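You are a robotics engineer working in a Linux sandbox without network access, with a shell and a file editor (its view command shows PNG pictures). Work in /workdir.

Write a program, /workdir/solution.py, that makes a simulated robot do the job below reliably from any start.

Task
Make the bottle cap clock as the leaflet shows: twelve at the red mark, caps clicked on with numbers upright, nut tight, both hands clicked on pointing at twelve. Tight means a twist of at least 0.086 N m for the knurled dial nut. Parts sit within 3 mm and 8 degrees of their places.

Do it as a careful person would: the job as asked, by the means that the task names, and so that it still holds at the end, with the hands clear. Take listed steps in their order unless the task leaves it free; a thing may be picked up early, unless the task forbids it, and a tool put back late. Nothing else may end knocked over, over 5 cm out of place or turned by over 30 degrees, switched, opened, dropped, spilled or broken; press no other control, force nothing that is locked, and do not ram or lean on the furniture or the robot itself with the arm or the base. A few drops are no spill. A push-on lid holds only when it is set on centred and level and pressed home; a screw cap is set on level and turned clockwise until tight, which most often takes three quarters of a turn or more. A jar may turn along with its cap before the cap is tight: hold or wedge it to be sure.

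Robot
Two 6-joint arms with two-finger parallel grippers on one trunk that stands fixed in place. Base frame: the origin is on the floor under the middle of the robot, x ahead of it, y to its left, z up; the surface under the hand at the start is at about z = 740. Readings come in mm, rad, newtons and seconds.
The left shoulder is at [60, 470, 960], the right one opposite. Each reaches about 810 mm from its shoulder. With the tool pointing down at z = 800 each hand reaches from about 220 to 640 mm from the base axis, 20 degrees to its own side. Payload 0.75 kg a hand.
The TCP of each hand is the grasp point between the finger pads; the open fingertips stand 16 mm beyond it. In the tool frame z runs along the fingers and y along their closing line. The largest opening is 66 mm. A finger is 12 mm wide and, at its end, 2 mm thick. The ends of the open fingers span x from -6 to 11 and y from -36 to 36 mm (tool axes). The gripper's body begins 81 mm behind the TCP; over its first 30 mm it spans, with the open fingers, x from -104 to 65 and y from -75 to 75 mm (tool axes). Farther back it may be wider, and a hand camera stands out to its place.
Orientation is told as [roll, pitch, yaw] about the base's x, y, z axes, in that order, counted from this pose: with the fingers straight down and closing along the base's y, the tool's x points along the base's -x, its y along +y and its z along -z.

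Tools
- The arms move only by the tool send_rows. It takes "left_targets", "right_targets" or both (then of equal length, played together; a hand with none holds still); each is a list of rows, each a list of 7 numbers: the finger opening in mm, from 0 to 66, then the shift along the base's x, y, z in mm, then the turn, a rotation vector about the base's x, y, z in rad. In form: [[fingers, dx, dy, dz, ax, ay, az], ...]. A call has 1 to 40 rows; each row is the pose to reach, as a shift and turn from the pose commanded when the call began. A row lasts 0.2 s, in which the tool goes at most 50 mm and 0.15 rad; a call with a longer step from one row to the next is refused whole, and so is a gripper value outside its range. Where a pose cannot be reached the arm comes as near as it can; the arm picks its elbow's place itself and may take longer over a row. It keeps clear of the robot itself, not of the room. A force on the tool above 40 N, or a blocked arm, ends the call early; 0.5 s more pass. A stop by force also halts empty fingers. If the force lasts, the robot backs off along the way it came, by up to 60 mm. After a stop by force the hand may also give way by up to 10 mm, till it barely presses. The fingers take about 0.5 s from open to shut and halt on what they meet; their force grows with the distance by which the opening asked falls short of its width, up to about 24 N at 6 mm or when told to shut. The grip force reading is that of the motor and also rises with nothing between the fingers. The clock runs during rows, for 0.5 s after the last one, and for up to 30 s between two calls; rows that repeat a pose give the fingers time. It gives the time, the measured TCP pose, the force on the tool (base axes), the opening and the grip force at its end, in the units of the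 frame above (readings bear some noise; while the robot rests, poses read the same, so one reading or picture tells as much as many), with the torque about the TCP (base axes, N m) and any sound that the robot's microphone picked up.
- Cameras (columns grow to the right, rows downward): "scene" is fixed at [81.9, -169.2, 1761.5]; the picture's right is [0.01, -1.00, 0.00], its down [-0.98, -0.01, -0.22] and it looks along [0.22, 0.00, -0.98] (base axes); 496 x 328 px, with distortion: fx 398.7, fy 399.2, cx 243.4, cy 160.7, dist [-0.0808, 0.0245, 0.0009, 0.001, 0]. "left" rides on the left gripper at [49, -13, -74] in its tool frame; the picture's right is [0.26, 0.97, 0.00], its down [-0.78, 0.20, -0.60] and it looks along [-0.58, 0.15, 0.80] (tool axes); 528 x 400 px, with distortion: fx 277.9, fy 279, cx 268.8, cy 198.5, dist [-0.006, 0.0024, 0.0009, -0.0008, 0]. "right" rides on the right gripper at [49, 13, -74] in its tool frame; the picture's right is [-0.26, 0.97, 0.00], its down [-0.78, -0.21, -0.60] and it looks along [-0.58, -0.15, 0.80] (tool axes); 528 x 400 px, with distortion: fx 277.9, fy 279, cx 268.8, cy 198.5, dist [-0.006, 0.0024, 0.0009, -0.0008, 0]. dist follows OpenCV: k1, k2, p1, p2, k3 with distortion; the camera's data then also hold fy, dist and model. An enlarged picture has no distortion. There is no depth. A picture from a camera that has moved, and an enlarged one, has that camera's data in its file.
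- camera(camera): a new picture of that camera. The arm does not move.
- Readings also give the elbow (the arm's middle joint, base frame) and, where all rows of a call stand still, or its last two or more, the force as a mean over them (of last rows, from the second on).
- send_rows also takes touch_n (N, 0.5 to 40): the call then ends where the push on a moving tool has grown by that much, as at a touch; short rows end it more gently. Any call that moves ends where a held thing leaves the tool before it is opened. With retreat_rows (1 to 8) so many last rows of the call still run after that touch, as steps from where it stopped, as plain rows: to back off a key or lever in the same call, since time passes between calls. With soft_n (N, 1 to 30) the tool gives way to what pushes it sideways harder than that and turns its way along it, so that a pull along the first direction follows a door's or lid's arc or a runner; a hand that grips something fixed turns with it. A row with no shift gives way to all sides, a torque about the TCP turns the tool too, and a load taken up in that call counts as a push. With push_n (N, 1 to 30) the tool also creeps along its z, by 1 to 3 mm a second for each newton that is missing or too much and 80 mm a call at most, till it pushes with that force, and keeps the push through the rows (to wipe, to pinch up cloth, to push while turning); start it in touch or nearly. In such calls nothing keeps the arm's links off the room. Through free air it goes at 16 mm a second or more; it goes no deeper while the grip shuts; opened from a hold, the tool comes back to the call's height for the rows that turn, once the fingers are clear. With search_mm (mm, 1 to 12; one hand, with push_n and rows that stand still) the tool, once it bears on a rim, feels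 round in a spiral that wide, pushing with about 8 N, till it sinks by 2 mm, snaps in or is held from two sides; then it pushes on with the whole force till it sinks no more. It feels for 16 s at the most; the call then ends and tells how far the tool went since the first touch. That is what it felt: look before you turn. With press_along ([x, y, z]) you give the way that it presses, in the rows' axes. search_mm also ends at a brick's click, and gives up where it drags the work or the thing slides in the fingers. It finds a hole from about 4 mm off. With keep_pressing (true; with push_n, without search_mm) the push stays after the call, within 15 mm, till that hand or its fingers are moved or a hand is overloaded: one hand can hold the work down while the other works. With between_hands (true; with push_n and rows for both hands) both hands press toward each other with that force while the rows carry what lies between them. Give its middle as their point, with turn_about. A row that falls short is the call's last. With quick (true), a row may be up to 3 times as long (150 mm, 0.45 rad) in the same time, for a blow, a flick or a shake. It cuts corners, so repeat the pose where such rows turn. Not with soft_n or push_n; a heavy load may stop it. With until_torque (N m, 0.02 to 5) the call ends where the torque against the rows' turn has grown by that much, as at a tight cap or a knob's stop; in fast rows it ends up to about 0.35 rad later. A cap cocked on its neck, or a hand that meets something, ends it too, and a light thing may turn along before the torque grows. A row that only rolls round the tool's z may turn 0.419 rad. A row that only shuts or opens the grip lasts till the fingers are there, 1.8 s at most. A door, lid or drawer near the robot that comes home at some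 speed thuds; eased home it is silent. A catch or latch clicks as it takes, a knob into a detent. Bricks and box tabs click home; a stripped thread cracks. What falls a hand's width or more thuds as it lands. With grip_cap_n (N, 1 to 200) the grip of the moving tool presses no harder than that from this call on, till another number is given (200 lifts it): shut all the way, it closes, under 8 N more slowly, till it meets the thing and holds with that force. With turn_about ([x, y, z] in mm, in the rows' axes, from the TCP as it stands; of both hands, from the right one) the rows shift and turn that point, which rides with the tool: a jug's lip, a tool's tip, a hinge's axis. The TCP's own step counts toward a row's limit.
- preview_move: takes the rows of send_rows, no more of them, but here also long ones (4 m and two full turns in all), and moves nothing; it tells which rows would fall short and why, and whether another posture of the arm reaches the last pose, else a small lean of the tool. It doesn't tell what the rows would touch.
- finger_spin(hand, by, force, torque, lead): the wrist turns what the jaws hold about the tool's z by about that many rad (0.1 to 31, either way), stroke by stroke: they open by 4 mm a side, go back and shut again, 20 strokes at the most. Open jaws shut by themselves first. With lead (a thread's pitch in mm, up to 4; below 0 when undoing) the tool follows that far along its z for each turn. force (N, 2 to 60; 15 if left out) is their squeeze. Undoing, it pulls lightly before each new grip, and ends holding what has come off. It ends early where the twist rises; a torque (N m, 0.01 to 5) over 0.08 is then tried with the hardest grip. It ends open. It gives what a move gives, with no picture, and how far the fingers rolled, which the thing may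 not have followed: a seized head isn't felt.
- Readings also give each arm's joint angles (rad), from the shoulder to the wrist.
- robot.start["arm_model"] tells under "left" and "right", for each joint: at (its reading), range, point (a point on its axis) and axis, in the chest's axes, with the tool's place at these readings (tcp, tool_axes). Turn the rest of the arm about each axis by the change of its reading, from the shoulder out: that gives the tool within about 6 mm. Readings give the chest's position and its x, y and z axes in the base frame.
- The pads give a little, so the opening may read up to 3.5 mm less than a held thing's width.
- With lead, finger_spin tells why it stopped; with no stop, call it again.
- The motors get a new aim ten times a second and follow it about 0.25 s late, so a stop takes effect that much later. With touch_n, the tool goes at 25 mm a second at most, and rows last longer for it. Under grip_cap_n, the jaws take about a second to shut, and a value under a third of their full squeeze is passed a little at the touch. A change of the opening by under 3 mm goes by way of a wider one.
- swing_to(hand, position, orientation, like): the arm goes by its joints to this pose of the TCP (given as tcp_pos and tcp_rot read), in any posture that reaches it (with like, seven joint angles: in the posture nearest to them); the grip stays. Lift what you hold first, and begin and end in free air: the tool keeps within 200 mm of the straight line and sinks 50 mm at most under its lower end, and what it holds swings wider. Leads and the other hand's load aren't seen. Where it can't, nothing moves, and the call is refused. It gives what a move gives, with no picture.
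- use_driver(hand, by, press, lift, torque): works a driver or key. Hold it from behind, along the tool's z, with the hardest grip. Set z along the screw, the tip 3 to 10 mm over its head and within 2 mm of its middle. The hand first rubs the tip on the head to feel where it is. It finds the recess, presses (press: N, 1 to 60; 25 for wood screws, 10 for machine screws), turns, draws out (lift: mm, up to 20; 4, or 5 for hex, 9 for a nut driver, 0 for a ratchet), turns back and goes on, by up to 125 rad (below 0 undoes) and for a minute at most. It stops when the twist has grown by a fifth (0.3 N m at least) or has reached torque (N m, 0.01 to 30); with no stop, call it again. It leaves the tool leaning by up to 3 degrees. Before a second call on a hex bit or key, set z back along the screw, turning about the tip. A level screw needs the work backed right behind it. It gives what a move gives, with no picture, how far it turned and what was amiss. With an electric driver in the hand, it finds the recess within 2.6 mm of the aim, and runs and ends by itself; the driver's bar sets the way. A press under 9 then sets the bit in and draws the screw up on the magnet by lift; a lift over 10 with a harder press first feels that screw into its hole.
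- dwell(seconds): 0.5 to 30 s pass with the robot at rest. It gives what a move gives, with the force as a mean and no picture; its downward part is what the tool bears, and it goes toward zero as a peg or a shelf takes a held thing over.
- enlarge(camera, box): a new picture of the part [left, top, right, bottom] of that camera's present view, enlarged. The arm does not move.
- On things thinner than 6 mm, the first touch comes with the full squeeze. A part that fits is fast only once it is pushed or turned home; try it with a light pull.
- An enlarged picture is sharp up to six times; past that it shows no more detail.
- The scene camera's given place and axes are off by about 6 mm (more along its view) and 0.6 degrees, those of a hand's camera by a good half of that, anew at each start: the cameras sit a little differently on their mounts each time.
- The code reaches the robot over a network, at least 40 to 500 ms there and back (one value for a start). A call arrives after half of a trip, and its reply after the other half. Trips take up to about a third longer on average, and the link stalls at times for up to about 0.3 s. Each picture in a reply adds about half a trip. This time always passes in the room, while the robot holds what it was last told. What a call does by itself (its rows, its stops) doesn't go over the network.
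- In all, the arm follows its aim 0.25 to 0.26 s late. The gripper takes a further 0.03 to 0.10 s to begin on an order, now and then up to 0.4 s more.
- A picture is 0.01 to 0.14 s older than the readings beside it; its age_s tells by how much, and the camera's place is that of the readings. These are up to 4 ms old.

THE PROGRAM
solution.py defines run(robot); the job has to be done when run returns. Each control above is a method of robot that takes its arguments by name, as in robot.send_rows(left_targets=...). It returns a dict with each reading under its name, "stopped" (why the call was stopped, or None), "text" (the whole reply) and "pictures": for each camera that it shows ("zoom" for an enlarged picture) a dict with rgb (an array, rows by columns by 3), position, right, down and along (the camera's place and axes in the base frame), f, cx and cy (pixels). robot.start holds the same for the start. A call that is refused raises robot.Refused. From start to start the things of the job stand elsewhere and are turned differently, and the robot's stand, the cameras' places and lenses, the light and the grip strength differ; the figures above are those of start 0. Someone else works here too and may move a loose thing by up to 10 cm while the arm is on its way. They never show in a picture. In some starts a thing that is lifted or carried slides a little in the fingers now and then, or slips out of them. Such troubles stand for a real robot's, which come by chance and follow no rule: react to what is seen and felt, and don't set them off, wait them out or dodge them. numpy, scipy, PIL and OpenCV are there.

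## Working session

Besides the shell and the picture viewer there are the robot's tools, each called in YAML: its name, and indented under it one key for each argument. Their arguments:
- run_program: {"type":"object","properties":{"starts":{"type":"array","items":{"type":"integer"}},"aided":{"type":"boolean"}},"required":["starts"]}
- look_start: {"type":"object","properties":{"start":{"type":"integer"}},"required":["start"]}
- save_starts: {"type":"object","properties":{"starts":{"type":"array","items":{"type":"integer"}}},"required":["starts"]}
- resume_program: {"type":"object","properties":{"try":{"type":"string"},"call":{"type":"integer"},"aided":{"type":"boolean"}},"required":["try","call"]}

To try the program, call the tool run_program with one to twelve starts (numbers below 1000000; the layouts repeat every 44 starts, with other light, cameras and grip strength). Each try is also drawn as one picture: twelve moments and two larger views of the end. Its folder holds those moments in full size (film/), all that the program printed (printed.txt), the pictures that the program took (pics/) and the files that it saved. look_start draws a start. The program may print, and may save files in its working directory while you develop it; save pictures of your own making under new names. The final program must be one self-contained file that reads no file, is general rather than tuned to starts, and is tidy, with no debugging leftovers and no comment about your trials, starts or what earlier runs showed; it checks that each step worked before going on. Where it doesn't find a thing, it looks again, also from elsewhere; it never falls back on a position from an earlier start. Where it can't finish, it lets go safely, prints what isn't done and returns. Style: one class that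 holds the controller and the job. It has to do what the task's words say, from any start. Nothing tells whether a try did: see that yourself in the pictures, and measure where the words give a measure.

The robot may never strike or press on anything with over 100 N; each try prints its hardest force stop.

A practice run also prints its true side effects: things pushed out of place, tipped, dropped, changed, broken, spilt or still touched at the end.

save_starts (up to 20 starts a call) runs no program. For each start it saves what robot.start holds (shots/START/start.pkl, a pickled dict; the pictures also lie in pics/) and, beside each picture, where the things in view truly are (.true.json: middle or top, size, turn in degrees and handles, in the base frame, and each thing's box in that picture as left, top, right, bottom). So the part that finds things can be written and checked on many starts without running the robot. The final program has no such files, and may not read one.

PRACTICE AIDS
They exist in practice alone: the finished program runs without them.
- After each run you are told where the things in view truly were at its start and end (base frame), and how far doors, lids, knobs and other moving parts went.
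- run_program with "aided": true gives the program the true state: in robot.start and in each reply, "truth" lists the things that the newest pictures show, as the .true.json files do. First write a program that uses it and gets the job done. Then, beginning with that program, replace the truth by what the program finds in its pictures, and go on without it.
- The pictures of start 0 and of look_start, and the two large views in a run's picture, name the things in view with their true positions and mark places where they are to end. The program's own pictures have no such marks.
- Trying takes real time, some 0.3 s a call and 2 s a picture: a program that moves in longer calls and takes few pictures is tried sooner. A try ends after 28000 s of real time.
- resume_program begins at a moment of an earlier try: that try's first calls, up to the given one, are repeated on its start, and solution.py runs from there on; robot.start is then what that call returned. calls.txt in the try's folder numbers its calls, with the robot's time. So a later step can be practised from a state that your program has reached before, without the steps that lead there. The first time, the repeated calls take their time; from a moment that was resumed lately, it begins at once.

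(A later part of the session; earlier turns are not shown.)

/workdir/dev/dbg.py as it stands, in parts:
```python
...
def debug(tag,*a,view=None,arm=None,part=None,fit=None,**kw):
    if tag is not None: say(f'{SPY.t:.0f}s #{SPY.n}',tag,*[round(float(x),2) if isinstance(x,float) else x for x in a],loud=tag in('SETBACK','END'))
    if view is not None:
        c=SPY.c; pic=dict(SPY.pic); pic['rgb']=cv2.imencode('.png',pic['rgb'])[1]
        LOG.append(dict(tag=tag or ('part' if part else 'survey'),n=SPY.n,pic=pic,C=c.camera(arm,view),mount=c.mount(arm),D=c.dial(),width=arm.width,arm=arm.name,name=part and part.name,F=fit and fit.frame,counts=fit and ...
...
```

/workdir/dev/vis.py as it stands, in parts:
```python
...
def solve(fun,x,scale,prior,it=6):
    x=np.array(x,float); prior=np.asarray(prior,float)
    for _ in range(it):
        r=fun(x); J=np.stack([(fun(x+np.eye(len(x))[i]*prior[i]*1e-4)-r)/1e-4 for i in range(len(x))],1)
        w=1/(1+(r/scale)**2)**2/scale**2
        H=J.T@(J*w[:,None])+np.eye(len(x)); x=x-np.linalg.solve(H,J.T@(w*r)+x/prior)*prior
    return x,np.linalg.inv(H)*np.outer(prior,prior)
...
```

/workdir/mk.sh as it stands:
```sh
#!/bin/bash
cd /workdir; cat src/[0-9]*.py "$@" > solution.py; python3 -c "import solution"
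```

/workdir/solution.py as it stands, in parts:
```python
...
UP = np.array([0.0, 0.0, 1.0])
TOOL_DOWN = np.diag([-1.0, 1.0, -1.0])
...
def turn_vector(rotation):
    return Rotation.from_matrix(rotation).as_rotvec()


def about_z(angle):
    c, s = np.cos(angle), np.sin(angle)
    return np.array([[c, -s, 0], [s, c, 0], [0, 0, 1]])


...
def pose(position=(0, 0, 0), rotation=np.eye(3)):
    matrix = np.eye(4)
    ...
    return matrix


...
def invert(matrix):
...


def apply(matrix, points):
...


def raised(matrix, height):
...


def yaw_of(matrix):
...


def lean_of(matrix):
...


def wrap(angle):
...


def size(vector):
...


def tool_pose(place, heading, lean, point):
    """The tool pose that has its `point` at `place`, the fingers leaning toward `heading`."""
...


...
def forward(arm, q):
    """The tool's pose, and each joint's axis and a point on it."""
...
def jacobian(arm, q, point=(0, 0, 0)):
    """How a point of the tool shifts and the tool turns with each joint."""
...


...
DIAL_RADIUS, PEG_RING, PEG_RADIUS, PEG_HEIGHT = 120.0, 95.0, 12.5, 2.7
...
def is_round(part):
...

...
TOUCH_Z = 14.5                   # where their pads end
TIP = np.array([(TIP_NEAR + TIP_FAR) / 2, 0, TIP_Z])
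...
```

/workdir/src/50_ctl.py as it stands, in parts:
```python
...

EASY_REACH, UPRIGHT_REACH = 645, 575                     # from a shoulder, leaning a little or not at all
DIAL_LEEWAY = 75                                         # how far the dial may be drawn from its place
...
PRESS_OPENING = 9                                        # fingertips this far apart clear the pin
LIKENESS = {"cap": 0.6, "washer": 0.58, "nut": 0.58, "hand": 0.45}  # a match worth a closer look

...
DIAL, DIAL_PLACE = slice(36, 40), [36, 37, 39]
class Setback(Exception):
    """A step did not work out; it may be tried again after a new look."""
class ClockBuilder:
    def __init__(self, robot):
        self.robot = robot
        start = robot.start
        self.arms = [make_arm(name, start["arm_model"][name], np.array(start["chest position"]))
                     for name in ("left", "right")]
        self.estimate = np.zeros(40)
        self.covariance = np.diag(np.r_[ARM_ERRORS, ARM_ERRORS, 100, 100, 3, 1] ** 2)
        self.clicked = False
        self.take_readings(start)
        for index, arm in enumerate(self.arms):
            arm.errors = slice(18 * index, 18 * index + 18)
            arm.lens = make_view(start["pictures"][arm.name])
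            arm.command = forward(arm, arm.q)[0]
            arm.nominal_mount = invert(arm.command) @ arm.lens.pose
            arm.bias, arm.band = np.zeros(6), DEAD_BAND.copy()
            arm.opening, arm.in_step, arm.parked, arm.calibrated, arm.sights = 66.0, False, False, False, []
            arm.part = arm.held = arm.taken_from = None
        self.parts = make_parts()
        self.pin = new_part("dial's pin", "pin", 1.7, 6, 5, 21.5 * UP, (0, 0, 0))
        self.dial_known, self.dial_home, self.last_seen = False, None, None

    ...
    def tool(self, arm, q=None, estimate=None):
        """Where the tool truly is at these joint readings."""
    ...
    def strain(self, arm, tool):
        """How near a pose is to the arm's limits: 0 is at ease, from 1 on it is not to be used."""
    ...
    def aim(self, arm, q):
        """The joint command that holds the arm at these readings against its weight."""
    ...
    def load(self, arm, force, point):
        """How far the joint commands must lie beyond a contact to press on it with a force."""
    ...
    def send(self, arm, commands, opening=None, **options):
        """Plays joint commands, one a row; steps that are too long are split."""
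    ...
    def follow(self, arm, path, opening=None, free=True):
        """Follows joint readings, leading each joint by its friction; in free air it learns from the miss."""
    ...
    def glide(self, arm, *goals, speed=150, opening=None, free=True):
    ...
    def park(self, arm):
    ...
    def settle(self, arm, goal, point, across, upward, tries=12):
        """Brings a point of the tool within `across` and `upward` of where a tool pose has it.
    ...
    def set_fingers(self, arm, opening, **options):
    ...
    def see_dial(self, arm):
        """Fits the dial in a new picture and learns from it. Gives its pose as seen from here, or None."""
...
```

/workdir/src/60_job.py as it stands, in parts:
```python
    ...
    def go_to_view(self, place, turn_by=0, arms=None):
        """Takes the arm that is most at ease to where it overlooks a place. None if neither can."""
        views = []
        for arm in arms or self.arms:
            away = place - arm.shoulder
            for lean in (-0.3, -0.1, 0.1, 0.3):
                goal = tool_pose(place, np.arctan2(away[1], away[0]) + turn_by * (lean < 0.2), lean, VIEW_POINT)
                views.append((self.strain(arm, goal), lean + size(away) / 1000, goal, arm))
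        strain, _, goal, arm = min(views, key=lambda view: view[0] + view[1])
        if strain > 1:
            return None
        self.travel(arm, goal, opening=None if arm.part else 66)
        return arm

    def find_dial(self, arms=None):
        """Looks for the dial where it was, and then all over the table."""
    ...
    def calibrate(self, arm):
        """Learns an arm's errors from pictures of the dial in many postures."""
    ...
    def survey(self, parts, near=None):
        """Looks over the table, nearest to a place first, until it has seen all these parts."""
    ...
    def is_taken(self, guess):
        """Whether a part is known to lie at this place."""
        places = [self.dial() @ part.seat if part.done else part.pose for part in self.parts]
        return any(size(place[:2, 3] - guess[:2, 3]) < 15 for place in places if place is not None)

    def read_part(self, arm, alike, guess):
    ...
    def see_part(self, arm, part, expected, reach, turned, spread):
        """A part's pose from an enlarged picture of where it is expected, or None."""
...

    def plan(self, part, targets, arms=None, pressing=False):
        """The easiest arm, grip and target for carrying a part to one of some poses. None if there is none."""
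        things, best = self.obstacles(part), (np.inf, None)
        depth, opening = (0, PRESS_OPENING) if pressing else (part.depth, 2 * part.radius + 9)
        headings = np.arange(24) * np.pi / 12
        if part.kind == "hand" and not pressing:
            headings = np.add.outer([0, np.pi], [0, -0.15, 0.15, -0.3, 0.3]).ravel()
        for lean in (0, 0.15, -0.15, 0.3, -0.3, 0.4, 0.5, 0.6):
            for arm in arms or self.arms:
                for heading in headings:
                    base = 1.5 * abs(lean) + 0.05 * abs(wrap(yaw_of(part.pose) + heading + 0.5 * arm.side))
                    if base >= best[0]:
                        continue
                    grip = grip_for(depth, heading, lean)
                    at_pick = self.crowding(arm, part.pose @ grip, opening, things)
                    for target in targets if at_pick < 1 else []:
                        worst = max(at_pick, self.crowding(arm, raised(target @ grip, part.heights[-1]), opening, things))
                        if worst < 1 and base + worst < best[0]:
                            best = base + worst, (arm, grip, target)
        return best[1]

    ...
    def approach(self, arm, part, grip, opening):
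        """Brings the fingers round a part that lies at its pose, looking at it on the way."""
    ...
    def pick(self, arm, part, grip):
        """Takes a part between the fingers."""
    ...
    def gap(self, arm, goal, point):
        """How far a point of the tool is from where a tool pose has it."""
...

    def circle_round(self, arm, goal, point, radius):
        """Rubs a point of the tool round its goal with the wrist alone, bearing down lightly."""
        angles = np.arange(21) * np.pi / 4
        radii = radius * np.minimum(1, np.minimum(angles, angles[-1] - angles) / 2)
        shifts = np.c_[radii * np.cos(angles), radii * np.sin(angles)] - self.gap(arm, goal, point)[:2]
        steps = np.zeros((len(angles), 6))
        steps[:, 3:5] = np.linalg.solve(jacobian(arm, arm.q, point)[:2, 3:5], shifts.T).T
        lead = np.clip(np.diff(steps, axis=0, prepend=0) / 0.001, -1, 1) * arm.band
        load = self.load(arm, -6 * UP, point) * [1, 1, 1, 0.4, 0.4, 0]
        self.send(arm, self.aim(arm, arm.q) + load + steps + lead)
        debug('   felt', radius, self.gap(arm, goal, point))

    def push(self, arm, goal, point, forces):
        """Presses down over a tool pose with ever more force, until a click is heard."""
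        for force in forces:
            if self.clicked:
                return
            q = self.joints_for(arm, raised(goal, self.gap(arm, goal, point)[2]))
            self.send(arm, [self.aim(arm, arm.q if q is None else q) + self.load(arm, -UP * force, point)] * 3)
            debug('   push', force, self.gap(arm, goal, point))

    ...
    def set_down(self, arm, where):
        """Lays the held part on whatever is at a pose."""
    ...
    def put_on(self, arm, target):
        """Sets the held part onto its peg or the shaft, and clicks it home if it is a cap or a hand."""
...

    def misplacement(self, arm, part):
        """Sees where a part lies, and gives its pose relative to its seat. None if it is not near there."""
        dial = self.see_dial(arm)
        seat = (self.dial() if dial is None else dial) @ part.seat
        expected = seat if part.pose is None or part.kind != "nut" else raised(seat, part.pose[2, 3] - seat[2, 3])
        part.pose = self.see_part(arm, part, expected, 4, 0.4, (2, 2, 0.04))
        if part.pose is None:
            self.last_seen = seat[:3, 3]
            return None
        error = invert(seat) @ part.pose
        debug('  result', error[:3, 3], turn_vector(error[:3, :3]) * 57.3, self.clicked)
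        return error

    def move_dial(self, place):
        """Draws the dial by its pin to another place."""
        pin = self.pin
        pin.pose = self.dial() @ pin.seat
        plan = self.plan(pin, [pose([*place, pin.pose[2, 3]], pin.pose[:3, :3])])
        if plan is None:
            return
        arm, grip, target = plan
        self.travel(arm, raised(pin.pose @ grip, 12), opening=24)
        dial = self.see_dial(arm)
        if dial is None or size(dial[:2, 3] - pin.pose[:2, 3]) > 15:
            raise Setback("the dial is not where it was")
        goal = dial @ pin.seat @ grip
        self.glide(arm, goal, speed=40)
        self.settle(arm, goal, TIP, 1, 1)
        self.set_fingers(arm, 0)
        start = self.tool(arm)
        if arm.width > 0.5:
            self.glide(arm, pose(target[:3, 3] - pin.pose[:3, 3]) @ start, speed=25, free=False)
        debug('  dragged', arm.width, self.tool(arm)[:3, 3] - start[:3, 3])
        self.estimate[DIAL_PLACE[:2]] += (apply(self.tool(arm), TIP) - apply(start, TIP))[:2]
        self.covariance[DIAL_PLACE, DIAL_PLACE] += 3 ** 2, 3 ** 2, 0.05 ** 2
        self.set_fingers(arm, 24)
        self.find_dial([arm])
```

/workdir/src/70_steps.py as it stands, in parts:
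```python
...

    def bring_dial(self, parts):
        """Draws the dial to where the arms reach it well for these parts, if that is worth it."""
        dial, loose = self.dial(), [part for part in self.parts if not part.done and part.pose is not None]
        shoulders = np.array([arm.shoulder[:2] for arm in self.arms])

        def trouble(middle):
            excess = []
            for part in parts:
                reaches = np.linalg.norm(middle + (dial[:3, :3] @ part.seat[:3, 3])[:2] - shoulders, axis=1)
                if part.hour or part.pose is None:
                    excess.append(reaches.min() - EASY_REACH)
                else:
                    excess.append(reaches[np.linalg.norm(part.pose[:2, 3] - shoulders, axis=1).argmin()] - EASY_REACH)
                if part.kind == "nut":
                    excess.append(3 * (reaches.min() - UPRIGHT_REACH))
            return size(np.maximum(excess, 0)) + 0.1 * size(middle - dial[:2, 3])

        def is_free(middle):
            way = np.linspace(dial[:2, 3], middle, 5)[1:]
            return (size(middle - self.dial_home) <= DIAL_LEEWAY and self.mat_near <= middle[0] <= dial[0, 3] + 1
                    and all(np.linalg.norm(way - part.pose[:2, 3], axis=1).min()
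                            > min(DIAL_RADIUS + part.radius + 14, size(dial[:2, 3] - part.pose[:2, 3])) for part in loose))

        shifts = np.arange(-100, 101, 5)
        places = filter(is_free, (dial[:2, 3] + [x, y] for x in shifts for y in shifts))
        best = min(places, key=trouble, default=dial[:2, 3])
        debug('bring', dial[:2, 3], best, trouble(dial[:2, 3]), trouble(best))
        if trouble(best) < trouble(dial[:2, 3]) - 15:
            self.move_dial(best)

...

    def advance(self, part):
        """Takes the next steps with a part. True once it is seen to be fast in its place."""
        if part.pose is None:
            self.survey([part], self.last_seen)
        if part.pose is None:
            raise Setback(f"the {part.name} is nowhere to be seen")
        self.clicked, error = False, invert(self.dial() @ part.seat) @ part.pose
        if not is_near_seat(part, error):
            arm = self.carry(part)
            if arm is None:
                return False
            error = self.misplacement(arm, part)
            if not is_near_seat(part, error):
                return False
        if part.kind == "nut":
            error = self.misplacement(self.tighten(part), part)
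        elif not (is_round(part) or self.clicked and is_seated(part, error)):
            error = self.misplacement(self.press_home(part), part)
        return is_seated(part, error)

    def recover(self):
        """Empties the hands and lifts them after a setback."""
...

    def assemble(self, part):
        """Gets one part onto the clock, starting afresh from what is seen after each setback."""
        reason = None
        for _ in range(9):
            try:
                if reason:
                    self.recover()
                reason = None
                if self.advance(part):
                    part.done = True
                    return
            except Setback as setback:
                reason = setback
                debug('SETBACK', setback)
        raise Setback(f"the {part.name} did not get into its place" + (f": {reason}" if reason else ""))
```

```bash
cd /workdir && python3 - <<'E'
def sub(f,a,b,n=1):
    s=open(f).read(); assert s.count(a)>=1,(f,a); open(f,'w').write(s.replace(a,b))
def cut(f,a,b,new):
    s=open(f).read(); i=s.index(a); j=s.index(b,i) if b else len(s); open(f,'w').write(s[:i]+new+s[j:])
J='src/60_job.py'; C='src/50_ctl.py'; T='src/70_steps.py'
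cut(J,'    def circle_round(','    def push(','''    def circle_round(self, arm, goal, point, radius):
        """Rubs a point of the tool round its goal with the wrist alone, bearing down lightly."""
        angles = np.arange(21) * np.pi / 4
        radii = radius * np.minimum(1, np.minimum(angles, angles[-1] - angles) / 2)
        shifts = np.c_[radii * np.cos(angles), radii * np.sin(angles)] - self.gap(arm, goal, point)[:2]
        slope = jacobian(arm, arm.q, point)
        steps = np.zeros((len(angles), 6))
        steps[:, 3:5] = np.linalg.solve(slope[:2, 3:5], shifts.T).T
        down = np.linalg.solve(slope, [0, 0, -3, 0, 0, 0])
        lead = np.clip(np.diff(steps, axis=0, prepend=0) / 0.001, -1, 1) + np.sign(down) * [0, 1, 1, 0, 0, 0]
        self.send(arm, self.aim(arm, arm.q) + down + steps + lead * arm.band)
        debug('   felt', radius, self.gap(arm, goal, point))

''')
sub(J,'''        places = [self.dial() @ part.seat if part.done else part.pose for part in self.parts]
        return any(size(place[:2, 3] - guess[:2, 3]) < 15 for place in places if place is not None)''',
'''        places = [self.dial() @ part.seat if part.done else part.pose
                  for part in self.parts if part.hour or not part.done]
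        return any(size(place[:2, 3] - guess[:2, 3]) < 15 for place in places if place is not None)''')
sub(J,'def plan(self, part, targets, arms=None, pressing=False):','def plan(self, part, targets, most_lean=0.6, pressing=False):')
sub(J,'''            for arm in arms or self.arms:
                for heading in headings:''','''            for arm in self.arms if lean <= most_lean else []:
                for heading in headings:''')
cut(J,'    def misplacement(','    def move_dial(','''    def misplacement(self, arm, part):
        """Sees where a part lies, and gives its pose relative to its seat. None if it is not near there."""
        height = part.pose[2, 3] - (self.dial() @ part.seat)[2, 3] if part.kind == "nut" else 0
        for turn_by in (0.5, -0.5, None):
            dial = self.see_dial(arm)
            if dial is not None:
                part.pose = self.see_part(arm, part, raised(dial @ part.seat, height), 4, 0.4, (2, 2, 0.04))
                if part.pose is not None:
                    error = invert(dial @ part.seat) @ part.pose
                    debug('  result', error[:3, 3], turn_vector(error[:3, :3]) * 57.3, self.clicked)
                    return error
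            if turn_by is not None:
                arm = self.go_to_view((self.dial() @ part.seat)[:3, 3] - 25 * UP, turn_by) or arm
        self.last_seen, part.pose = (self.dial() @ part.seat)[:3, 3], None
        return None

    def twist_on(self, arm, idle, step):
        """Turns the gripped nut through one stroke of the wrist. Gives the twist that it has taken.

        `idle` collects the torque readings of a nut that runs freely.
        """
        start, width = arm.q, arm.width
        middle = apply(forward(arm, start)[0], NUT_POINT)
        command = self.aim(arm, start) + self.load(arm, -6 * UP, NUT_POINT)
        q, twist, most = start, 0, 0
        while q[5] < STROKE - 0.01 and twist < NUT_TWIST:
            angle = min(STROKE - q[5], step if twist < 0.06 else max(0.06, (NUT_TWIST + 0.01 - twist) / NUT_RISE))
            rows, count = [], int(angle / 0.13) + 1
            for _ in range(count):
                last, q = q, q + [0, 0, 0, 0, 0, angle / count]
                drift = middle - apply(forward(arm, q)[0], NUT_POINT)
                q[3:5] += np.linalg.solve(jacobian(arm, q, NUT_POINT)[:2, 3:5], drift[:2])
                rows.append(command + q - start + np.clip((q - last) / 0.001, -1, 1) * arm.band)
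            torques = []
            while not torques or len(torques) < 4 and torques[0] - np.median(idle) > 0.05:
                self.send(arm, rows[-1:] if torques else rows + rows[-1:])
                torques.append(self.reply[f"{arm.name}_torque"][2])
            twist = np.mean(torques) - np.median(idle)
            most = max(most, twist if len(torques) > 1 else 0)
            idle.append(torques[0])
            debug('   twist', q[5], twist, arm.width, apply(forward(arm, arm.q)[0], NUT_POINT) - middle)
            if width - arm.width > 1.5 or size((apply(forward(arm, arm.q)[0], NUT_POINT) - middle)[:2]) > 2.5:
                break
        return most

    def tighten(self, nut):
        """Screws the nut down stroke by stroke, until it has taken the twist that makes it tight."""
        def grip(arm, roll):
            away = nut.pose[:3, 3] - arm.shoulder
            return tool_pose(-UP * nut.depth, np.arctan2(away[1], away[0]) - roll - yaw_of(nut.pose), 0, NUT_POINT)

        self.bring_dial([nut], UPRIGHT_REACH)
        arm = min(self.arms, key=lambda arm: self.strain(arm, nut.pose @ grip(arm, 0)))
        if self.strain(arm, nut.pose @ grip(arm, 0)) > 1.2:
            raise Setback("no hand can stand upright over the nut")
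        self.approach(arm, nut, grip(arm, -STROKE), 29)
        idle, slips = [0.05], 0
        for _ in range(20):
            height = nut.pose[2, 3] - (self.dial() @ nut.seat)[2, 3]
            self.set_fingers(arm, 0)
            if arm.width < 17:
                raise Setback("the fingers did not close well on the nut")
            twist = self.twist_on(arm, idle, 1.3 if height > 2.5 else 0.35)
            debug(' stroke', height, twist, np.median(idle))
            self.send(arm, [self.aim(arm, arm.q) + self.load(arm, -2.5 * UP, TIP)] * 3, 30)
            slips += twist > TIGHT + 0.012
            tight = height < 2.2 and (twist >= NUT_TWIST or slips >= 3)
            if not tight:
                self.follow(arm, np.linspace(arm.q, np.r_[arm.q[:5], -STROKE], 8)[1:], free=False)
            seen = self.see_part(arm, nut, raised(nut.pose, -0.5), 4, 0, (2, 1, 0.01))
            if seen is not None:
                self.estimate[DIAL_PLACE[:2]] = seen[:2, 3]
                nut.pose = pose(seen[:3, 3])
            if tight:
                self.glide(arm, raised(self.tool(arm), 24), speed=60, free=False)
                return arm
            if seen is None:
                raise Setback("the nut is not to be seen between the fingers")
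            self.settle(arm, nut.pose @ grip(arm, -STROKE), NUT_POINT, 0.6, 0.9)
        raise Setback("the nut does not get tight")

''')
sub(J,'''        self.set_fingers(arm, 24)
        self.find_dial([arm])
''','''        self.set_fingers(arm, 24)
        self.find_dial([arm])
        for part in self.parts:
            if part.pose is not None and size(part.pose[:2, 3] - dial[:2, 3]) < DIAL_RADIUS:
                part.pose = self.dial() @ invert(dial) @ part.pose
''')
sub(C,'EASY_REACH, UPRIGHT_REACH = 645, 575 ','EASY_REACH, UPRIGHT_REACH = 645, 570 ')
sub(C,'''LIKENESS =''','''NUT_POINT = np.array([3, 0, TOUCH_Z])                    # the nut's axis between the fingertips
STROKE = 2.6                                             # the wrist rolls this far to either side
TIGHT, NUT_TWIST = 0.086, 0.125                          # N m: what is asked for, and what is aimed at
NUT_RISE = 0.24                                          # N m more for each rad past its seat
LIKENESS =''')
sub(C,"self.dial_known, self.dial_home, self.last_seen = False, None, None","self.dial_known, self.dial_home, self.nearest_x, self.last_seen = False, None, None, None")
cut(T,'    def bring_dial(','    def advance(','''    def bring_dial(self, parts, reach=EASY_REACH):
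        """Draws the dial to where the seats of these parts are within a reach, if that gains enough."""
        dial, shoulders = self.dial(), np.array([arm.shoulder[:2] for arm in self.arms])
        beside = [(part.pose[:2, 3], part.radius, size(part.pose[:2, 3] - dial[:2, 3]))
                  for part in self.parts if not part.done and part.pose is not None]

        def trouble(middle):
            excess = []
            for part in parts:
                reaches = np.linalg.norm(middle + (dial[:3, :3] @ part.seat[:3, 3])[:2] - shoulders, axis=1)
                if not part.hour and part.pose is not None:
                    reaches = reaches[np.linalg.norm(part.pose[:2, 3] - shoulders, axis=1).argmin()]
                excess.append(max(reaches.min() - reach, 0))
            return size(excess) + 0.1 * size(middle - dial[:2, 3]) + 0.4 * max(size(middle - self.dial_home) - 45, 0)

        def is_free(middle):
            way = np.linspace(dial[:2, 3], middle, 5)[1:]
            return (size(middle - self.dial_home) <= DIAL_LEEWAY
                    and min(self.nearest_x, dial[0, 3]) <= middle[0] <= dial[0, 3]
                    and all(np.linalg.norm(way - place, axis=1).min() > min(DIAL_RADIUS + radius + 14, distance)
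                            for place, radius, distance in beside if distance > DIAL_RADIUS))

        shifts = np.arange(-100, 101, 5)
        places = filter(is_free, (dial[:2, 3] + [x, y] for x in shifts for y in shifts))
        best = min(places, key=trouble, default=dial[:2, 3])
        debug('bring', dial[:2, 3], best, trouble(dial[:2, 3]), trouble(best))
        if trouble(best) < trouble(dial[:2, 3]) - 15:
            self.move_dial(best)

    def hand_over(self, cap):
        """Lays a cap on the dial's face, as upright as may be, where both arms reach it. False if it cannot."""
        dial = self.dial()
        place = dial[:3, 3] + [-42, 0, cap.height]
        askew = abs(wrap(yaw_of(cap.pose) - yaw_of(dial))) if size(cap.pose[:2, 3] - place[:2]) < 15 else np.inf
        for turn_by in (0, 0.4, 0.8, 1.3, 2):
            targets = [pose(place, about_z(yaw_of(dial) + side * turn_by)) for side in (-1, 1)]
            if turn_by < askew - 0.2 and (plan := self.plan(cap, targets, 0.4)):
                arm, grip, target = plan
                debug('hand over', cap.name, arm.name, lean_of(grip @ pose(rotation=TOOL_DOWN)), turn_by)
                self.pick(arm, cap, grip)
                self.find_dial([arm])
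                self.set_down(arm, self.dial() @ invert(dial) @ target)
                return True
        return False

    def carry(self, part):
        """Carries a part toward its seat. Gives the arm if that has put it there."""
        self.bring_dial([other for other in self.parts if not other.done and other.kind == part.kind])
        yaws = np.arange(12) * np.pi / 6 if is_round(part) else [0]
        seats = [self.dial() @ part.seat @ pose(rotation=about_z(yaw)) for yaw in yaws]
        plan = self.plan(part, seats, 0.5)
        if plan is None and part.hour and self.hand_over(part):
            return None
        plan = plan or self.plan(part, seats)
        if plan is None:
            raise Setback(f"no arm can carry the {part.name} to its place")
        arm, grip, target = plan
        debug('plan', part.name, arm.name, lean_of(grip @ pose(rotation=TOOL_DOWN)), np.degrees(yaw_of(part.pose @ grip @ pose(rotation=TOOL_DOWN))))
        target = invert(self.dial()) @ target
        self.pick(arm, part, grip)
        self.put_on(arm, target)
        return arm

''')
sub(T,'''            self.survey([part], self.last_seen)
''','''            self.survey([part], self.last_seen)
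            self.find_dial()
''')
cut(T,'    def assemble(',None,'''    def persist(self, step, *arguments):
        """Repeats a step until it tells that it is done, starting afresh after each setback."""
        reason = None
        for _ in range(9):
            try:
                if reason:
                    self.recover()
                reason = None
                if step(*arguments):
                    return
            except Setback as setback:
                reason = setback
                debug('SETBACK', setback)
        raise reason or Setback("a part does not stay in its place")

    def prepare(self):
        """Gets to know the arms' errors, the dial and the parts."""
        for arm in self.arms:
            self.park(arm)
        for arm in reversed(self.arms):
            if not arm.calibrated:
                self.calibrate(arm)
        self.survey(self.parts)
        self.dial_home = self.dial()[:2, 3]
        rows = sorted(part.pose[0, 3] for part in self.parts if part.hour and part.pose is not None)
        self.nearest_x = rows[2] + 25 if len(rows) > 8 else self.dial_home[0]
        return True

    def assemble(self, part):
        self.persist(self.advance, part)
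        part.done = True

    def build(self):
        try:
            self.persist(self.prepare)
            for part in self.parts:
                self.assemble(part)
        except Setback as reason:
            print(f"Stopped, because {reason}.")
        self.persist(self.withdraw)
        undone = [part.name for part in self.parts if not part.done]
        print(f"Not done: {', '.join(undone)}." if undone else "The clock is made.")

    def withdraw(self):
        """Lets go of everything and takes both hands clear."""
        self.recover()
        for arm in self.arms:
            self.park(arm)
        return True


def run(robot):
    ClockBuilder(robot).build()
''')
E
echo "def body(c,rb): c.build()" > dev/full.py; ./mk.sh dev/dbg.py dev/full.py; rm -f trace.txt; python3 -m pyflakes solution.py 2>&1 | head
```

```text
python3.13: No module named pyflakes
```

run_program:
  starts: [16,32,10,11,4,20]

```text
start 16: the program ran to its end; ended at 1872 s after 1132 calls; force stops 0; side effects: none; picture: runs/019_start16/film.png
truly, at the start (base frame, mm): clock dial middle [375.0, -25.0, 773.0], turned -90.0 degrees; brass washer middle [355.0, 280.0, 758.0], turned 90.0 degrees; number one cap middle [370.0, -197.0, 760.0], turned -70.0 degrees; number two cap middle [440.0, 147.0, 760.0], turned -125.0 degrees; number three cap middle [370.0, -262.0, 760.0], turned -82.0 degrees; number four cap middle [300.0, 147.0, 760.0], turned -35.0 degrees; number five cap middle [440.0, 212.0, 760.0], turned -105.0 degrees; number six cap middle [440.0, -197.0, 760.0], turned -60.0 degrees; number seven cap middle [300.0, 212.0, 760.0], turned -150.0 degrees; number eight cap middle [440.0, -262.0, 760.0], turned -78.0 degrees; number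 nine cap middle [370.0, 147.0, 760.0], turned -115.0 degrees; number ten cap middle [300.0, -197.0, 760.0], turned -50.0 degrees; number eleven cap middle [300.0, -262.0, 760.0], turned -98.0 degrees; number twelve cap middle [370.0, 212.0, 760.0], turned -135.0 degrees; knurled dial nut middle [425.0, 280.0, 758.0], turned 90.0 degrees; hour hand middle [326.0, -330.0, 760.0], turned -90.0 degrees
truly, at the end (base frame, mm): clock dial middle [372.0, -22.0, 773.0], turned -89.0 degrees; brass washer middle [351.0, 281.0, 758.0], turned 90.0 degrees; number one cap middle [454.0, -67.0, 778.0], turned -89.0 degrees; number two cap middle [430.0, 149.0, 762.0], turned -147.0 degrees; number three cap middle [369.0, -261.0, 760.0], turned -82.0 degrees; number four cap middle [297.0, 148.0, 760.0], turned -35.0 degrees; number five cap middle [436.0, 214.0, 760.0], turned -105.0 degrees; number six cap middle [439.0, -195.0, 760.0], turned -60.0 degrees; number seven cap middle [296.0, 213.0, 760.0], turned -150.0 degrees; number eight cap middle [439.0, -260.0, 760.0], turned -78.0 degrees; number nine cap middle [366.0, 148.0, 760.0], turned -115.0 degrees; number ten cap middle [299.0, -196.0, 760.0], turned -50.0 degrees; number eleven cap middle [299.0, -261.0, 760.0], turned -98.0 degrees; number twelve cap middle [466.0, -20.0, 778.0], turned -88.0 degrees; knurled dial nut middle [421.0, 281.0, 758.0], turned 90.0 degrees; hour hand middle [326.0, -329.0, 760.0], turned -90.0 degrees
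198s #113 SETBACK the fingers did not close well on the cap 12
211s #123 SETBACK the fingers did not close well on the cap 12
346s #220 SETBACK stopped in row 4 (left hand): the held thing left the tool; the commanded pose is now the measured one
396s #248 SETBACK stopped in row 3 (left hand): the held thing left the tool; the commanded pose is now the measured one
404s #254 SETBACK the cap 2 is not where it was
434s #266 SETBACK the cap 2 is not where it was
782s #478 SETBACK the cap 2 is nowhere to be seen
815s #492 SETBACK the cap 2 is not where it was
1164s #705 SETBACK the cap 2 is nowhere to be seen
1516s #917 SETBACK the cap 2 is nowhere to be seen
1865s #1129 SETBACK the cap 2 is nowhere to be seen
Stopped, because the cap 2 is nowhere to be seen.
Not done: cap 2, cap 3, cap 4, cap 5, cap 6, cap 7, cap 8, cap 9, cap 10, cap 11, washer, nut, hour hand, minute hand.

start 32: the program ran to its end; ended at 2285 s after 1436 calls; force stops 1, the hardest at 40 N; side effects: none; picture: runs/019_start32/film.png
truly, at the start (base frame, mm): clock dial middle [525.0, -25.0, 773.0], turned -90.0 degrees; brass washer middle [505.0, 280.0, 758.0], turned 90.0 degrees; number one cap middle [520.0, -197.0, 760.0], turned -70.0 degrees; number two cap middle [590.0, 147.0, 760.0], turned -125.0 degrees; number three cap middle [520.0, -262.0, 760.0], turned -82.0 degrees; number four cap middle [450.0, 147.0, 760.0], turned -35.0 degrees; number five cap middle [590.0, 212.0, 760.0], turned -105.0 degrees; number six cap middle [590.0, -197.0, 760.0], turned -60.0 degrees; number seven cap middle [450.0, 212.0, 760.0], turned -150.0 degrees; number eight cap middle [590.0, -262.0, 760.0], turned -78.0 degrees; number nine cap middle [520.0, 147.0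, 760.0], turned -115.0 degrees; number ten cap middle [450.0, -197.0, 760.0], turned -50.0 degrees; number eleven cap middle [450.0, -262.0, 760.0], turned -98.0 degrees; number twelve cap middle [520.0, 212.0, 760.0], turned -135.0 degrees; knurled dial nut middle [575.0, 280.0, 758.0], turned 90.0 degrees; hour hand middle [476.0, -330.0, 760.0], turned -90.0 degrees
truly, at the end (base frame, mm): clock dial middle [475.0, -85.0, 773.0], turned -79.0 degrees; brass washer middle [475.0, -85.0, 776.0], turned 31.0 degrees; number one cap middle [564.0, -116.0, 778.0], turned -80.0 degrees; number two cap middle [537.0, -157.0, 778.0], turned -79.0 degrees; number three cap middle [493.0, -178.0, 778.0], turned -80.0 degrees; number four cap middle [444.0, -174.0, 778.0], turned -79.0 degrees; number five cap middle [404.0, -147.0, 778.0], turned -80.0 degrees; number nine cap middle [458.0, 7.0, 778.0], turned -78.0 degrees; number ten cap middle [506.0, 3.0, 778.0], turned -79.0 degrees; number eleven cap middle [547.0, -24.0, 778.0], turned -79.0 degrees; knurled dial nut middle [475.0, -85.0, 780.0], turned 56.0 degrees; hour hand middle [491.0, -85.0, 787.0], turned -90.0 degrees; minute hand middle [580.0, -322.0, 760.0], turned -72.0 degrees; teal t-shirt middle [709.0, -528.0, 776.0], its own corners (two of the hem, then the upper outer ends) [[705.0, -449.0, 745.0], [713.0, -521.0, 745.0], [611.0, -577.0, 745.0], [786.0, -473.0, 745.0]], the middle of its top edge [686.0, -612.0, 749.0], 20% lying open; shirt basket middle [700.0, -525.0, 765.0], turned -180.0 degrees
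786s #480 SETBACK stopped in row 2 (right hand): the force on the tool passed its limit at 40 N (the readings are from after the stop); the commanded pose is now the measured one
1031s #648 SETBACK the fingers did not close well on the cap 10
1755s #1080 SETBACK the hour hand lies askew between the fingers
1796s #1107 SETBACK the hour hand lies askew between the fingers
1893s #1174 SETBACK the minute hand lies askew between the fingers
1953s #1215 SETBACK the minute hand lies askew between the fingers
2002s #1248 SETBACK the minute hand lies askew between the fingers
2058s #1286 SETBACK the minute hand lies askew between the fingers
2095s #1311 SETBACK the minute hand lies askew between the fingers
2137s #1340 SETBACK the minute hand lies askew between the fingers
2182s #1370 SETBACK the minute hand lies askew between the fingers
2221s #1396 SETBACK the minute hand lies askew between the fingers
2263s #1425 SETBACK the minute hand lies askew between the fingers
Stopped, because the minute hand lies askew between the fingers.
Not done: minute hand.

start 10: the program ran to its end; ended at 2398 s after 1562 calls; force stops 0; side effects: none; picture: runs/019_start10/film.png
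truly, at the start (base frame, mm): clock dial middle [420.0, -58.0, 773.0], turned -89.0 degrees; brass washer middle [396.0, 246.0, 758.0], turned 91.0 degrees; number one cap middle [418.0, -230.0, 760.0], turned -69.0 degrees; number two cap middle [483.0, 115.0, 760.0], turned -124.0 degrees; number three cap middle [419.0, -295.0, 760.0], turned -81.0 degrees; number four cap middle [343.0, 113.0, 760.0], turned -34.0 degrees; number five cap middle [482.0, 180.0, 760.0], turned -104.0 degrees; number six cap middle [488.0, -229.0, 760.0], turned -59.0 degrees; number seven cap middle [342.0, 178.0, 760.0], turned -149.0 degrees; number eight cap middle [489.0, -294.0, 760.0], turned -77.0 degrees; number nine cap middle [413.0, 114.0, 760.0], turned -114.0 degrees; number ten cap middle [348.0, -231.0, 760.0], turned -49.0 degrees; number eleven cap middle [349.0, -296.0, 760.0], turned -97.0 degrees; number twelve cap middle [412.0, 179.0, 760.0], turned -134.0 degrees; knurled dial nut middle [466.0, 247.0, 758.0], turned 91.0 degrees; hour hand middle [376.0, -364.0, 760.0], turned -89.0 degrees
truly, at the end (base frame, mm): clock dial middle [418.0, -57.0, 773.0], turned -89.0 degrees; brass washer middle [392.0, 247.0, 758.0], turned 91.0 degrees; number one cap middle [416.0, -229.0, 760.0], turned -69.0 degrees; number three cap middle [418.0, -294.0, 760.0], turned -81.0 degrees; number four cap middle [340.0, 113.0, 760.0], turned -34.0 degrees; number five cap middle [478.0, 181.0, 760.0], turned -104.0 degrees; number six cap middle [486.0, -228.0, 760.0], turned -59.0 degrees; number eight cap middle [488.0, -293.0, 760.0], turned -77.0 degrees; number ten cap middle [346.0, -231.0, 760.0], turned -49.0 degrees; number eleven cap middle [348.0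, -296.0, 760.0], turned -97.0 degrees; number twelve cap middle [439.0, 173.0, 752.0], turned -58.0 degrees; knurled dial nut middle [462.0, 249.0, 758.0], turned 91.0 degrees; hour hand middle [375.0, -363.0, 760.0], turned -89.0 degrees; minute hand middle [481.0, -361.0, 760.0], turned -89.0 degrees; teal t-shirt middle [609.0, -578.0, 776.0], its own corners (two of the hem, then the upper outer ends) [[605.0, -499.0, 745.0], [613.0, -571.0, 745.0], [511.0, -627.0, 745.0], [686.0, -523.0, 745.0]], the middle of its top edge [586.0, -662.0, 749.0], 20% lying open; shirt basket middle [600.0, -575.0, 765.0], turned -180.0 degrees
196s #107 SETBACK the fingers did not close well on the cap 12
203s #112 SETBACK the cap 12 is not where it was
520s #320 SETBACK the cap 12 is nowhere to be seen
834s #526 SETBACK the cap 12 is nowhere to be seen
1146s #733 SETBACK the cap 12 is nowhere to be seen
1458s #941 SETBACK the cap 12 is nowhere to be seen
1772s #1147 SETBACK the cap 12 is nowhere to be seen
2080s #1353 SETBACK the cap 12 is nowhere to be seen
2391s #1559 SETBACK the cap 12 is nowhere to be seen
Stopped, because the cap 12 is nowhere to be seen.
Not done: cap 12, cap 1, cap 2, cap 3, cap 4, cap 5, cap 6, cap 7, cap 8, cap 9, cap 10, cap 11, washer, nut, hour hand, minute hand.

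start 11: the program ran to its end; ended at 522 s after 361 calls; force stops 0; side effects: none; picture: runs/019_start11/film.png
truly, at the start (base frame, mm): clock dial middle [418.0, -125.0, 773.0], turned -91.0 degrees; brass washer middle [405.0, 181.0, 758.0], turned 89.0 degrees; number one cap middle [409.0, -297.0, 760.0], turned -71.0 degrees; number two cap middle [486.0, 46.0, 760.0], turned -126.0 degrees; number three cap middle [407.0, -361.0, 760.0], turned -83.0 degrees; number four cap middle [347.0, 49.0, 760.0], turned -36.0 degrees; number five cap middle [488.0, 111.0, 760.0], turned -106.0 degrees; number six cap middle [479.0, -298.0, 760.0], turned -61.0 degrees; number seven cap middle [348.0, 114.0, 760.0], turned -151.0 degrees; number eight cap middle [477.0, -363.0, 760.0], turned -79.0 degrees; number nine cap middle [416.0, 47.0, 760.0], turned -116.0 degrees; number ten cap middle [339.0, -295.0, 760.0], turned -51.0 degrees; number eleven cap middle [337.0, -360.0, 760.0], turned -99.0 degrees; number twelve cap middle [418.0, 112.0, 760.0], turned -136.0 degrees; knurled dial nut middle [475.0, 179.0, 758.0], turned 89.0 degrees; hour hand middle [362.0, -428.0, 760.0], turned -91.0 degrees
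truly, at the end (base frame, mm): clock dial middle [424.0, -124.0, 773.0], turned -89.0 degrees; brass washer middle [405.0, 181.0, 758.0], turned 89.0 degrees; number one cap middle [506.0, -171.0, 778.0], turned -90.0 degrees; number two cap middle [472.0, -205.0, 778.0], turned -91.0 degrees; number three cap middle [425.0, -218.0, 778.0], turned -89.0 degrees; number four cap middle [378.0, -206.0, 778.0], turned -90.0 degrees; number five cap middle [488.0, 111.0, 760.0], turned -106.0 degrees; number six cap middle [479.0, -298.0, 760.0], turned -61.0 degrees; number seven cap middle [348.0, 114.0, 760.0], turned -151.0 degrees; number eight cap middle [477.0, -363.0, 760.0], turned -79.0 degrees; number nine cap middle [417.0, 47.0, 760.0], turned -116.0 degrees; number ten cap middle [339.0, -295.0, 760.0], turned -51.0 degrees; number eleven cap middle [337.0, -360.0, 760.0], turned -99.0 degrees; number twelve cap middle [518.0, -124.0, 778.0], turned -89.0 degrees; knurled dial nut middle [475.0, 179.0, 758.0], turned 89.0 degrees; hour hand middle [362.0, -428.0, 760.0], turned -91.0 degrees
203s #123 SETBACK the fingers did not close well on the cap 12
494s #350 SETBACK no arm can carry the cap 5 to its place
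497s #351 SETBACK no arm can carry the cap 5 to its place
500s #352 SETBACK no arm can carry the cap 5 to its place
502s #353 SETBACK no arm can carry the cap 5 to its place
504s #354 SETBACK no arm can carry the cap 5 to its place
507s #355 SETBACK no arm can carry the cap 5 to its place
510s #356 SETBACK no arm can carry the cap 5 to its place
512s #357 SETBACK no arm can carry the cap 5 to its place
514s #358 SETBACK no arm can carry the cap 5 to its place
Stopped, because no arm can carry the cap 5 to its place.
Not done: cap 5, cap 6, cap 7, cap 8, cap 9, cap 10, cap 11, washer, nut, hour hand, minute hand.

start 4: the program ran to its end; ended at 1537 s after 1063 calls; force stops 0; side effects: none; picture: runs/019_start4/film.png
truly, at the start (base frame, mm): clock dial middle [407.0, -16.0, 773.0], turned -7.0 degrees; brass washer middle [452.0, 290.0, 758.0], turned 91.0 degrees; number one cap middle [475.0, -186.0, 760.0], turned -69.0 degrees; number two cap middle [539.0, 159.0, 760.0], turned -124.0 degrees; number three cap middle [476.0, -251.0, 760.0], turned -81.0 degrees; number four cap middle [399.0, 156.0, 760.0], turned -34.0 degrees; number five cap middle [538.0, 224.0, 760.0], turned -104.0 degrees; number six cap middle [545.0, -185.0, 760.0], turned -59.0 degrees; number seven cap middle [398.0, 221.0, 760.0], turned -149.0 degrees; number eight cap middle [546.0, -250.0, 760.0], turned -77.0 degrees; number nine cap middle [469.0, 157.0, 760.0], turned -114.0 degrees; number ten cap middle [405.0, -188.0, 760.0], turned -49.0 degrees; number eleven cap middle [406.0, -253.0, 760.0], turned -97.0 degrees; number twelve cap middle [468.0, 222.0, 760.0], turned -134.0 degrees; knurled dial nut middle [522.0, 291.0, 758.0],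 turned 91.0 degrees; hour hand middle [433.0, -320.0, 760.0], turned -89.0 degrees
truly, at the end (base frame, mm): clock dial middle [406.0, -10.0, 773.0], turned -8.0 degrees; brass washer middle [406.0, -9.0, 776.0], turned -77.0 degrees; number one cap middle [464.0, 64.0, 778.0], turned -9.0 degrees; number two cap middle [494.0, 25.0, 778.0], turned -8.0 degrees; number three cap middle [499.0, -23.0, 778.0], turned -9.0 degrees; number four cap middle [480.0, -68.0, 778.0], turned -3.0 degrees; number five cap middle [441.0, -97.0, 778.0], turned -6.0 degrees; number six cap middle [393.0, -103.0, 778.0], turned -10.0 degrees; number seven cap middle [348.0, -84.0, 778.0], turned -8.0 degrees; number eight cap middle [319.0, -45.0, 778.0], turned -8.0 degrees; number nine cap middle [313.0, 4.0, 778.0], turned -9.0 degrees; number ten cap middle [332.0, 48.0, 778.0], turned -8.0 degrees; number eleven cap middle [371.0, 78.0, 778.0], turned -8.0 degrees; number twelve cap middle [420.0, 83.0, 778.0], turned -8.0 degrees; knurled dial nut middle [406.0, -10.0, 780.0], turned 33.0 degrees; hour hand middle [409.0, 6.0, 787.0], turned -8.0 degrees
The clock is made.

start 20: the program ran to its end; ended at 560 s after 370 calls; force stops 0; side effects: none; picture: runs/019_start20/film.png
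truly, at the start (base frame, mm): clock dial middle [452.0, -79.0, 773.0], turned -175.0 degrees; brass washer middle [448.0, 229.0, 758.0], turned 89.0 degrees; number one cap middle [457.0, -248.0, 760.0], turned -71.0 degrees; number two cap middle [531.0, 95.0, 760.0], turned -126.0 degrees; number three cap middle [456.0, -313.0, 760.0], turned -83.0 degrees; number four cap middle [391.0, 97.0, 760.0], turned -36.0 degrees; number five cap middle [532.0, 160.0, 760.0], turned -106.0 degrees; number six cap middle [527.0, -249.0, 760.0], turned -61.0 degrees; number seven cap middle [392.0, 162.0, 760.0], turned -151.0 degrees; number eight cap middle [526.0, -314.0, 760.0], turned -79.0 degrees; number nine cap middle [461.0, 96.0, 760.0], turned -116.0 degrees; number ten cap middle [387.0, -247.0, 760.0], turned -51.0 degrees; number eleven cap middle [386.0, -312.0, 760.0], turned -99.0 degrees; number twelve cap middle [462.0, 161.0, 760.0], turned -136.0 degrees; knurled dial nut middle [518.0, 229.0, 758.0], turned 89.0 degrees; hour hand middle [411.0, -380.0, 760.0], turned -91.0 degrees
truly, at the end (base frame, mm): clock dial middle [415.0, -23.0, 773.0], turned 171.0 degrees; brass washer middle [447.0, 230.0, 758.0], turned 89.0 degrees; number one cap middle [356.0, -96.0, 778.0], turned 171.0 degrees; number two cap middle [328.0, -57.0, 778.0], turned 171.0 degrees; number three cap middle [323.0, -8.0, 778.0], turned 171.0 degrees; number four cap middle [391.0, 100.0, 760.0], turned -33.0 degrees; number five cap middle [532.0, 161.0, 760.0], turned -106.0 degrees; number six cap middle [526.0, -248.0, 760.0], turned -61.0 degrees; number seven cap middle [392.0, 163.0, 760.0], turned -151.0 degrees; number eight cap middle [526.0, -313.0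, 760.0], turned -79.0 degrees; number nine cap middle [461.0, 97.0, 760.0], turned -116.0 degrees; number ten cap middle [387.0, -246.0, 760.0], turned -51.0 degrees; number eleven cap middle [386.0, -311.0, 760.0], turned -99.0 degrees; number twelve cap middle [401.0, -116.0, 778.0], turned 175.0 degrees; knurled dial nut middle [517.0, 229.0, 758.0], turned 89.0 degrees; hour hand middle [411.0, -380.0, 760.0], turned -91.0 degrees
365s #234 SETBACK stopped in row 7 (left hand): the held thing left the tool; the commanded pose is now the measured one
528s #357 SETBACK no arm can carry the cap 4 to its place
532s #359 SETBACK no arm can carry the cap 4 to its place
536s #361 SETBACK no arm can carry the cap 4 to its place
539s #362 SETBACK no arm can carry the cap 4 to its place
541s #363 SETBACK no arm can carry the cap 4 to its place
543s #364 SETBACK no arm can carry the cap 4 to its place
546s #365 SETBACK no arm can carry the cap 4 to its place
549s #366 SETBACK no arm can carry the cap 4 to its place
551s #367 SETBACK no arm can carry the cap 4 to its place
Stopped, because no arm can carry the cap 4 to its place.
Not done: cap 4, cap 5, cap 6, cap 7, cap 8, cap 9, cap 10, cap 11, washer, nut, hour hand, minute hand.
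```

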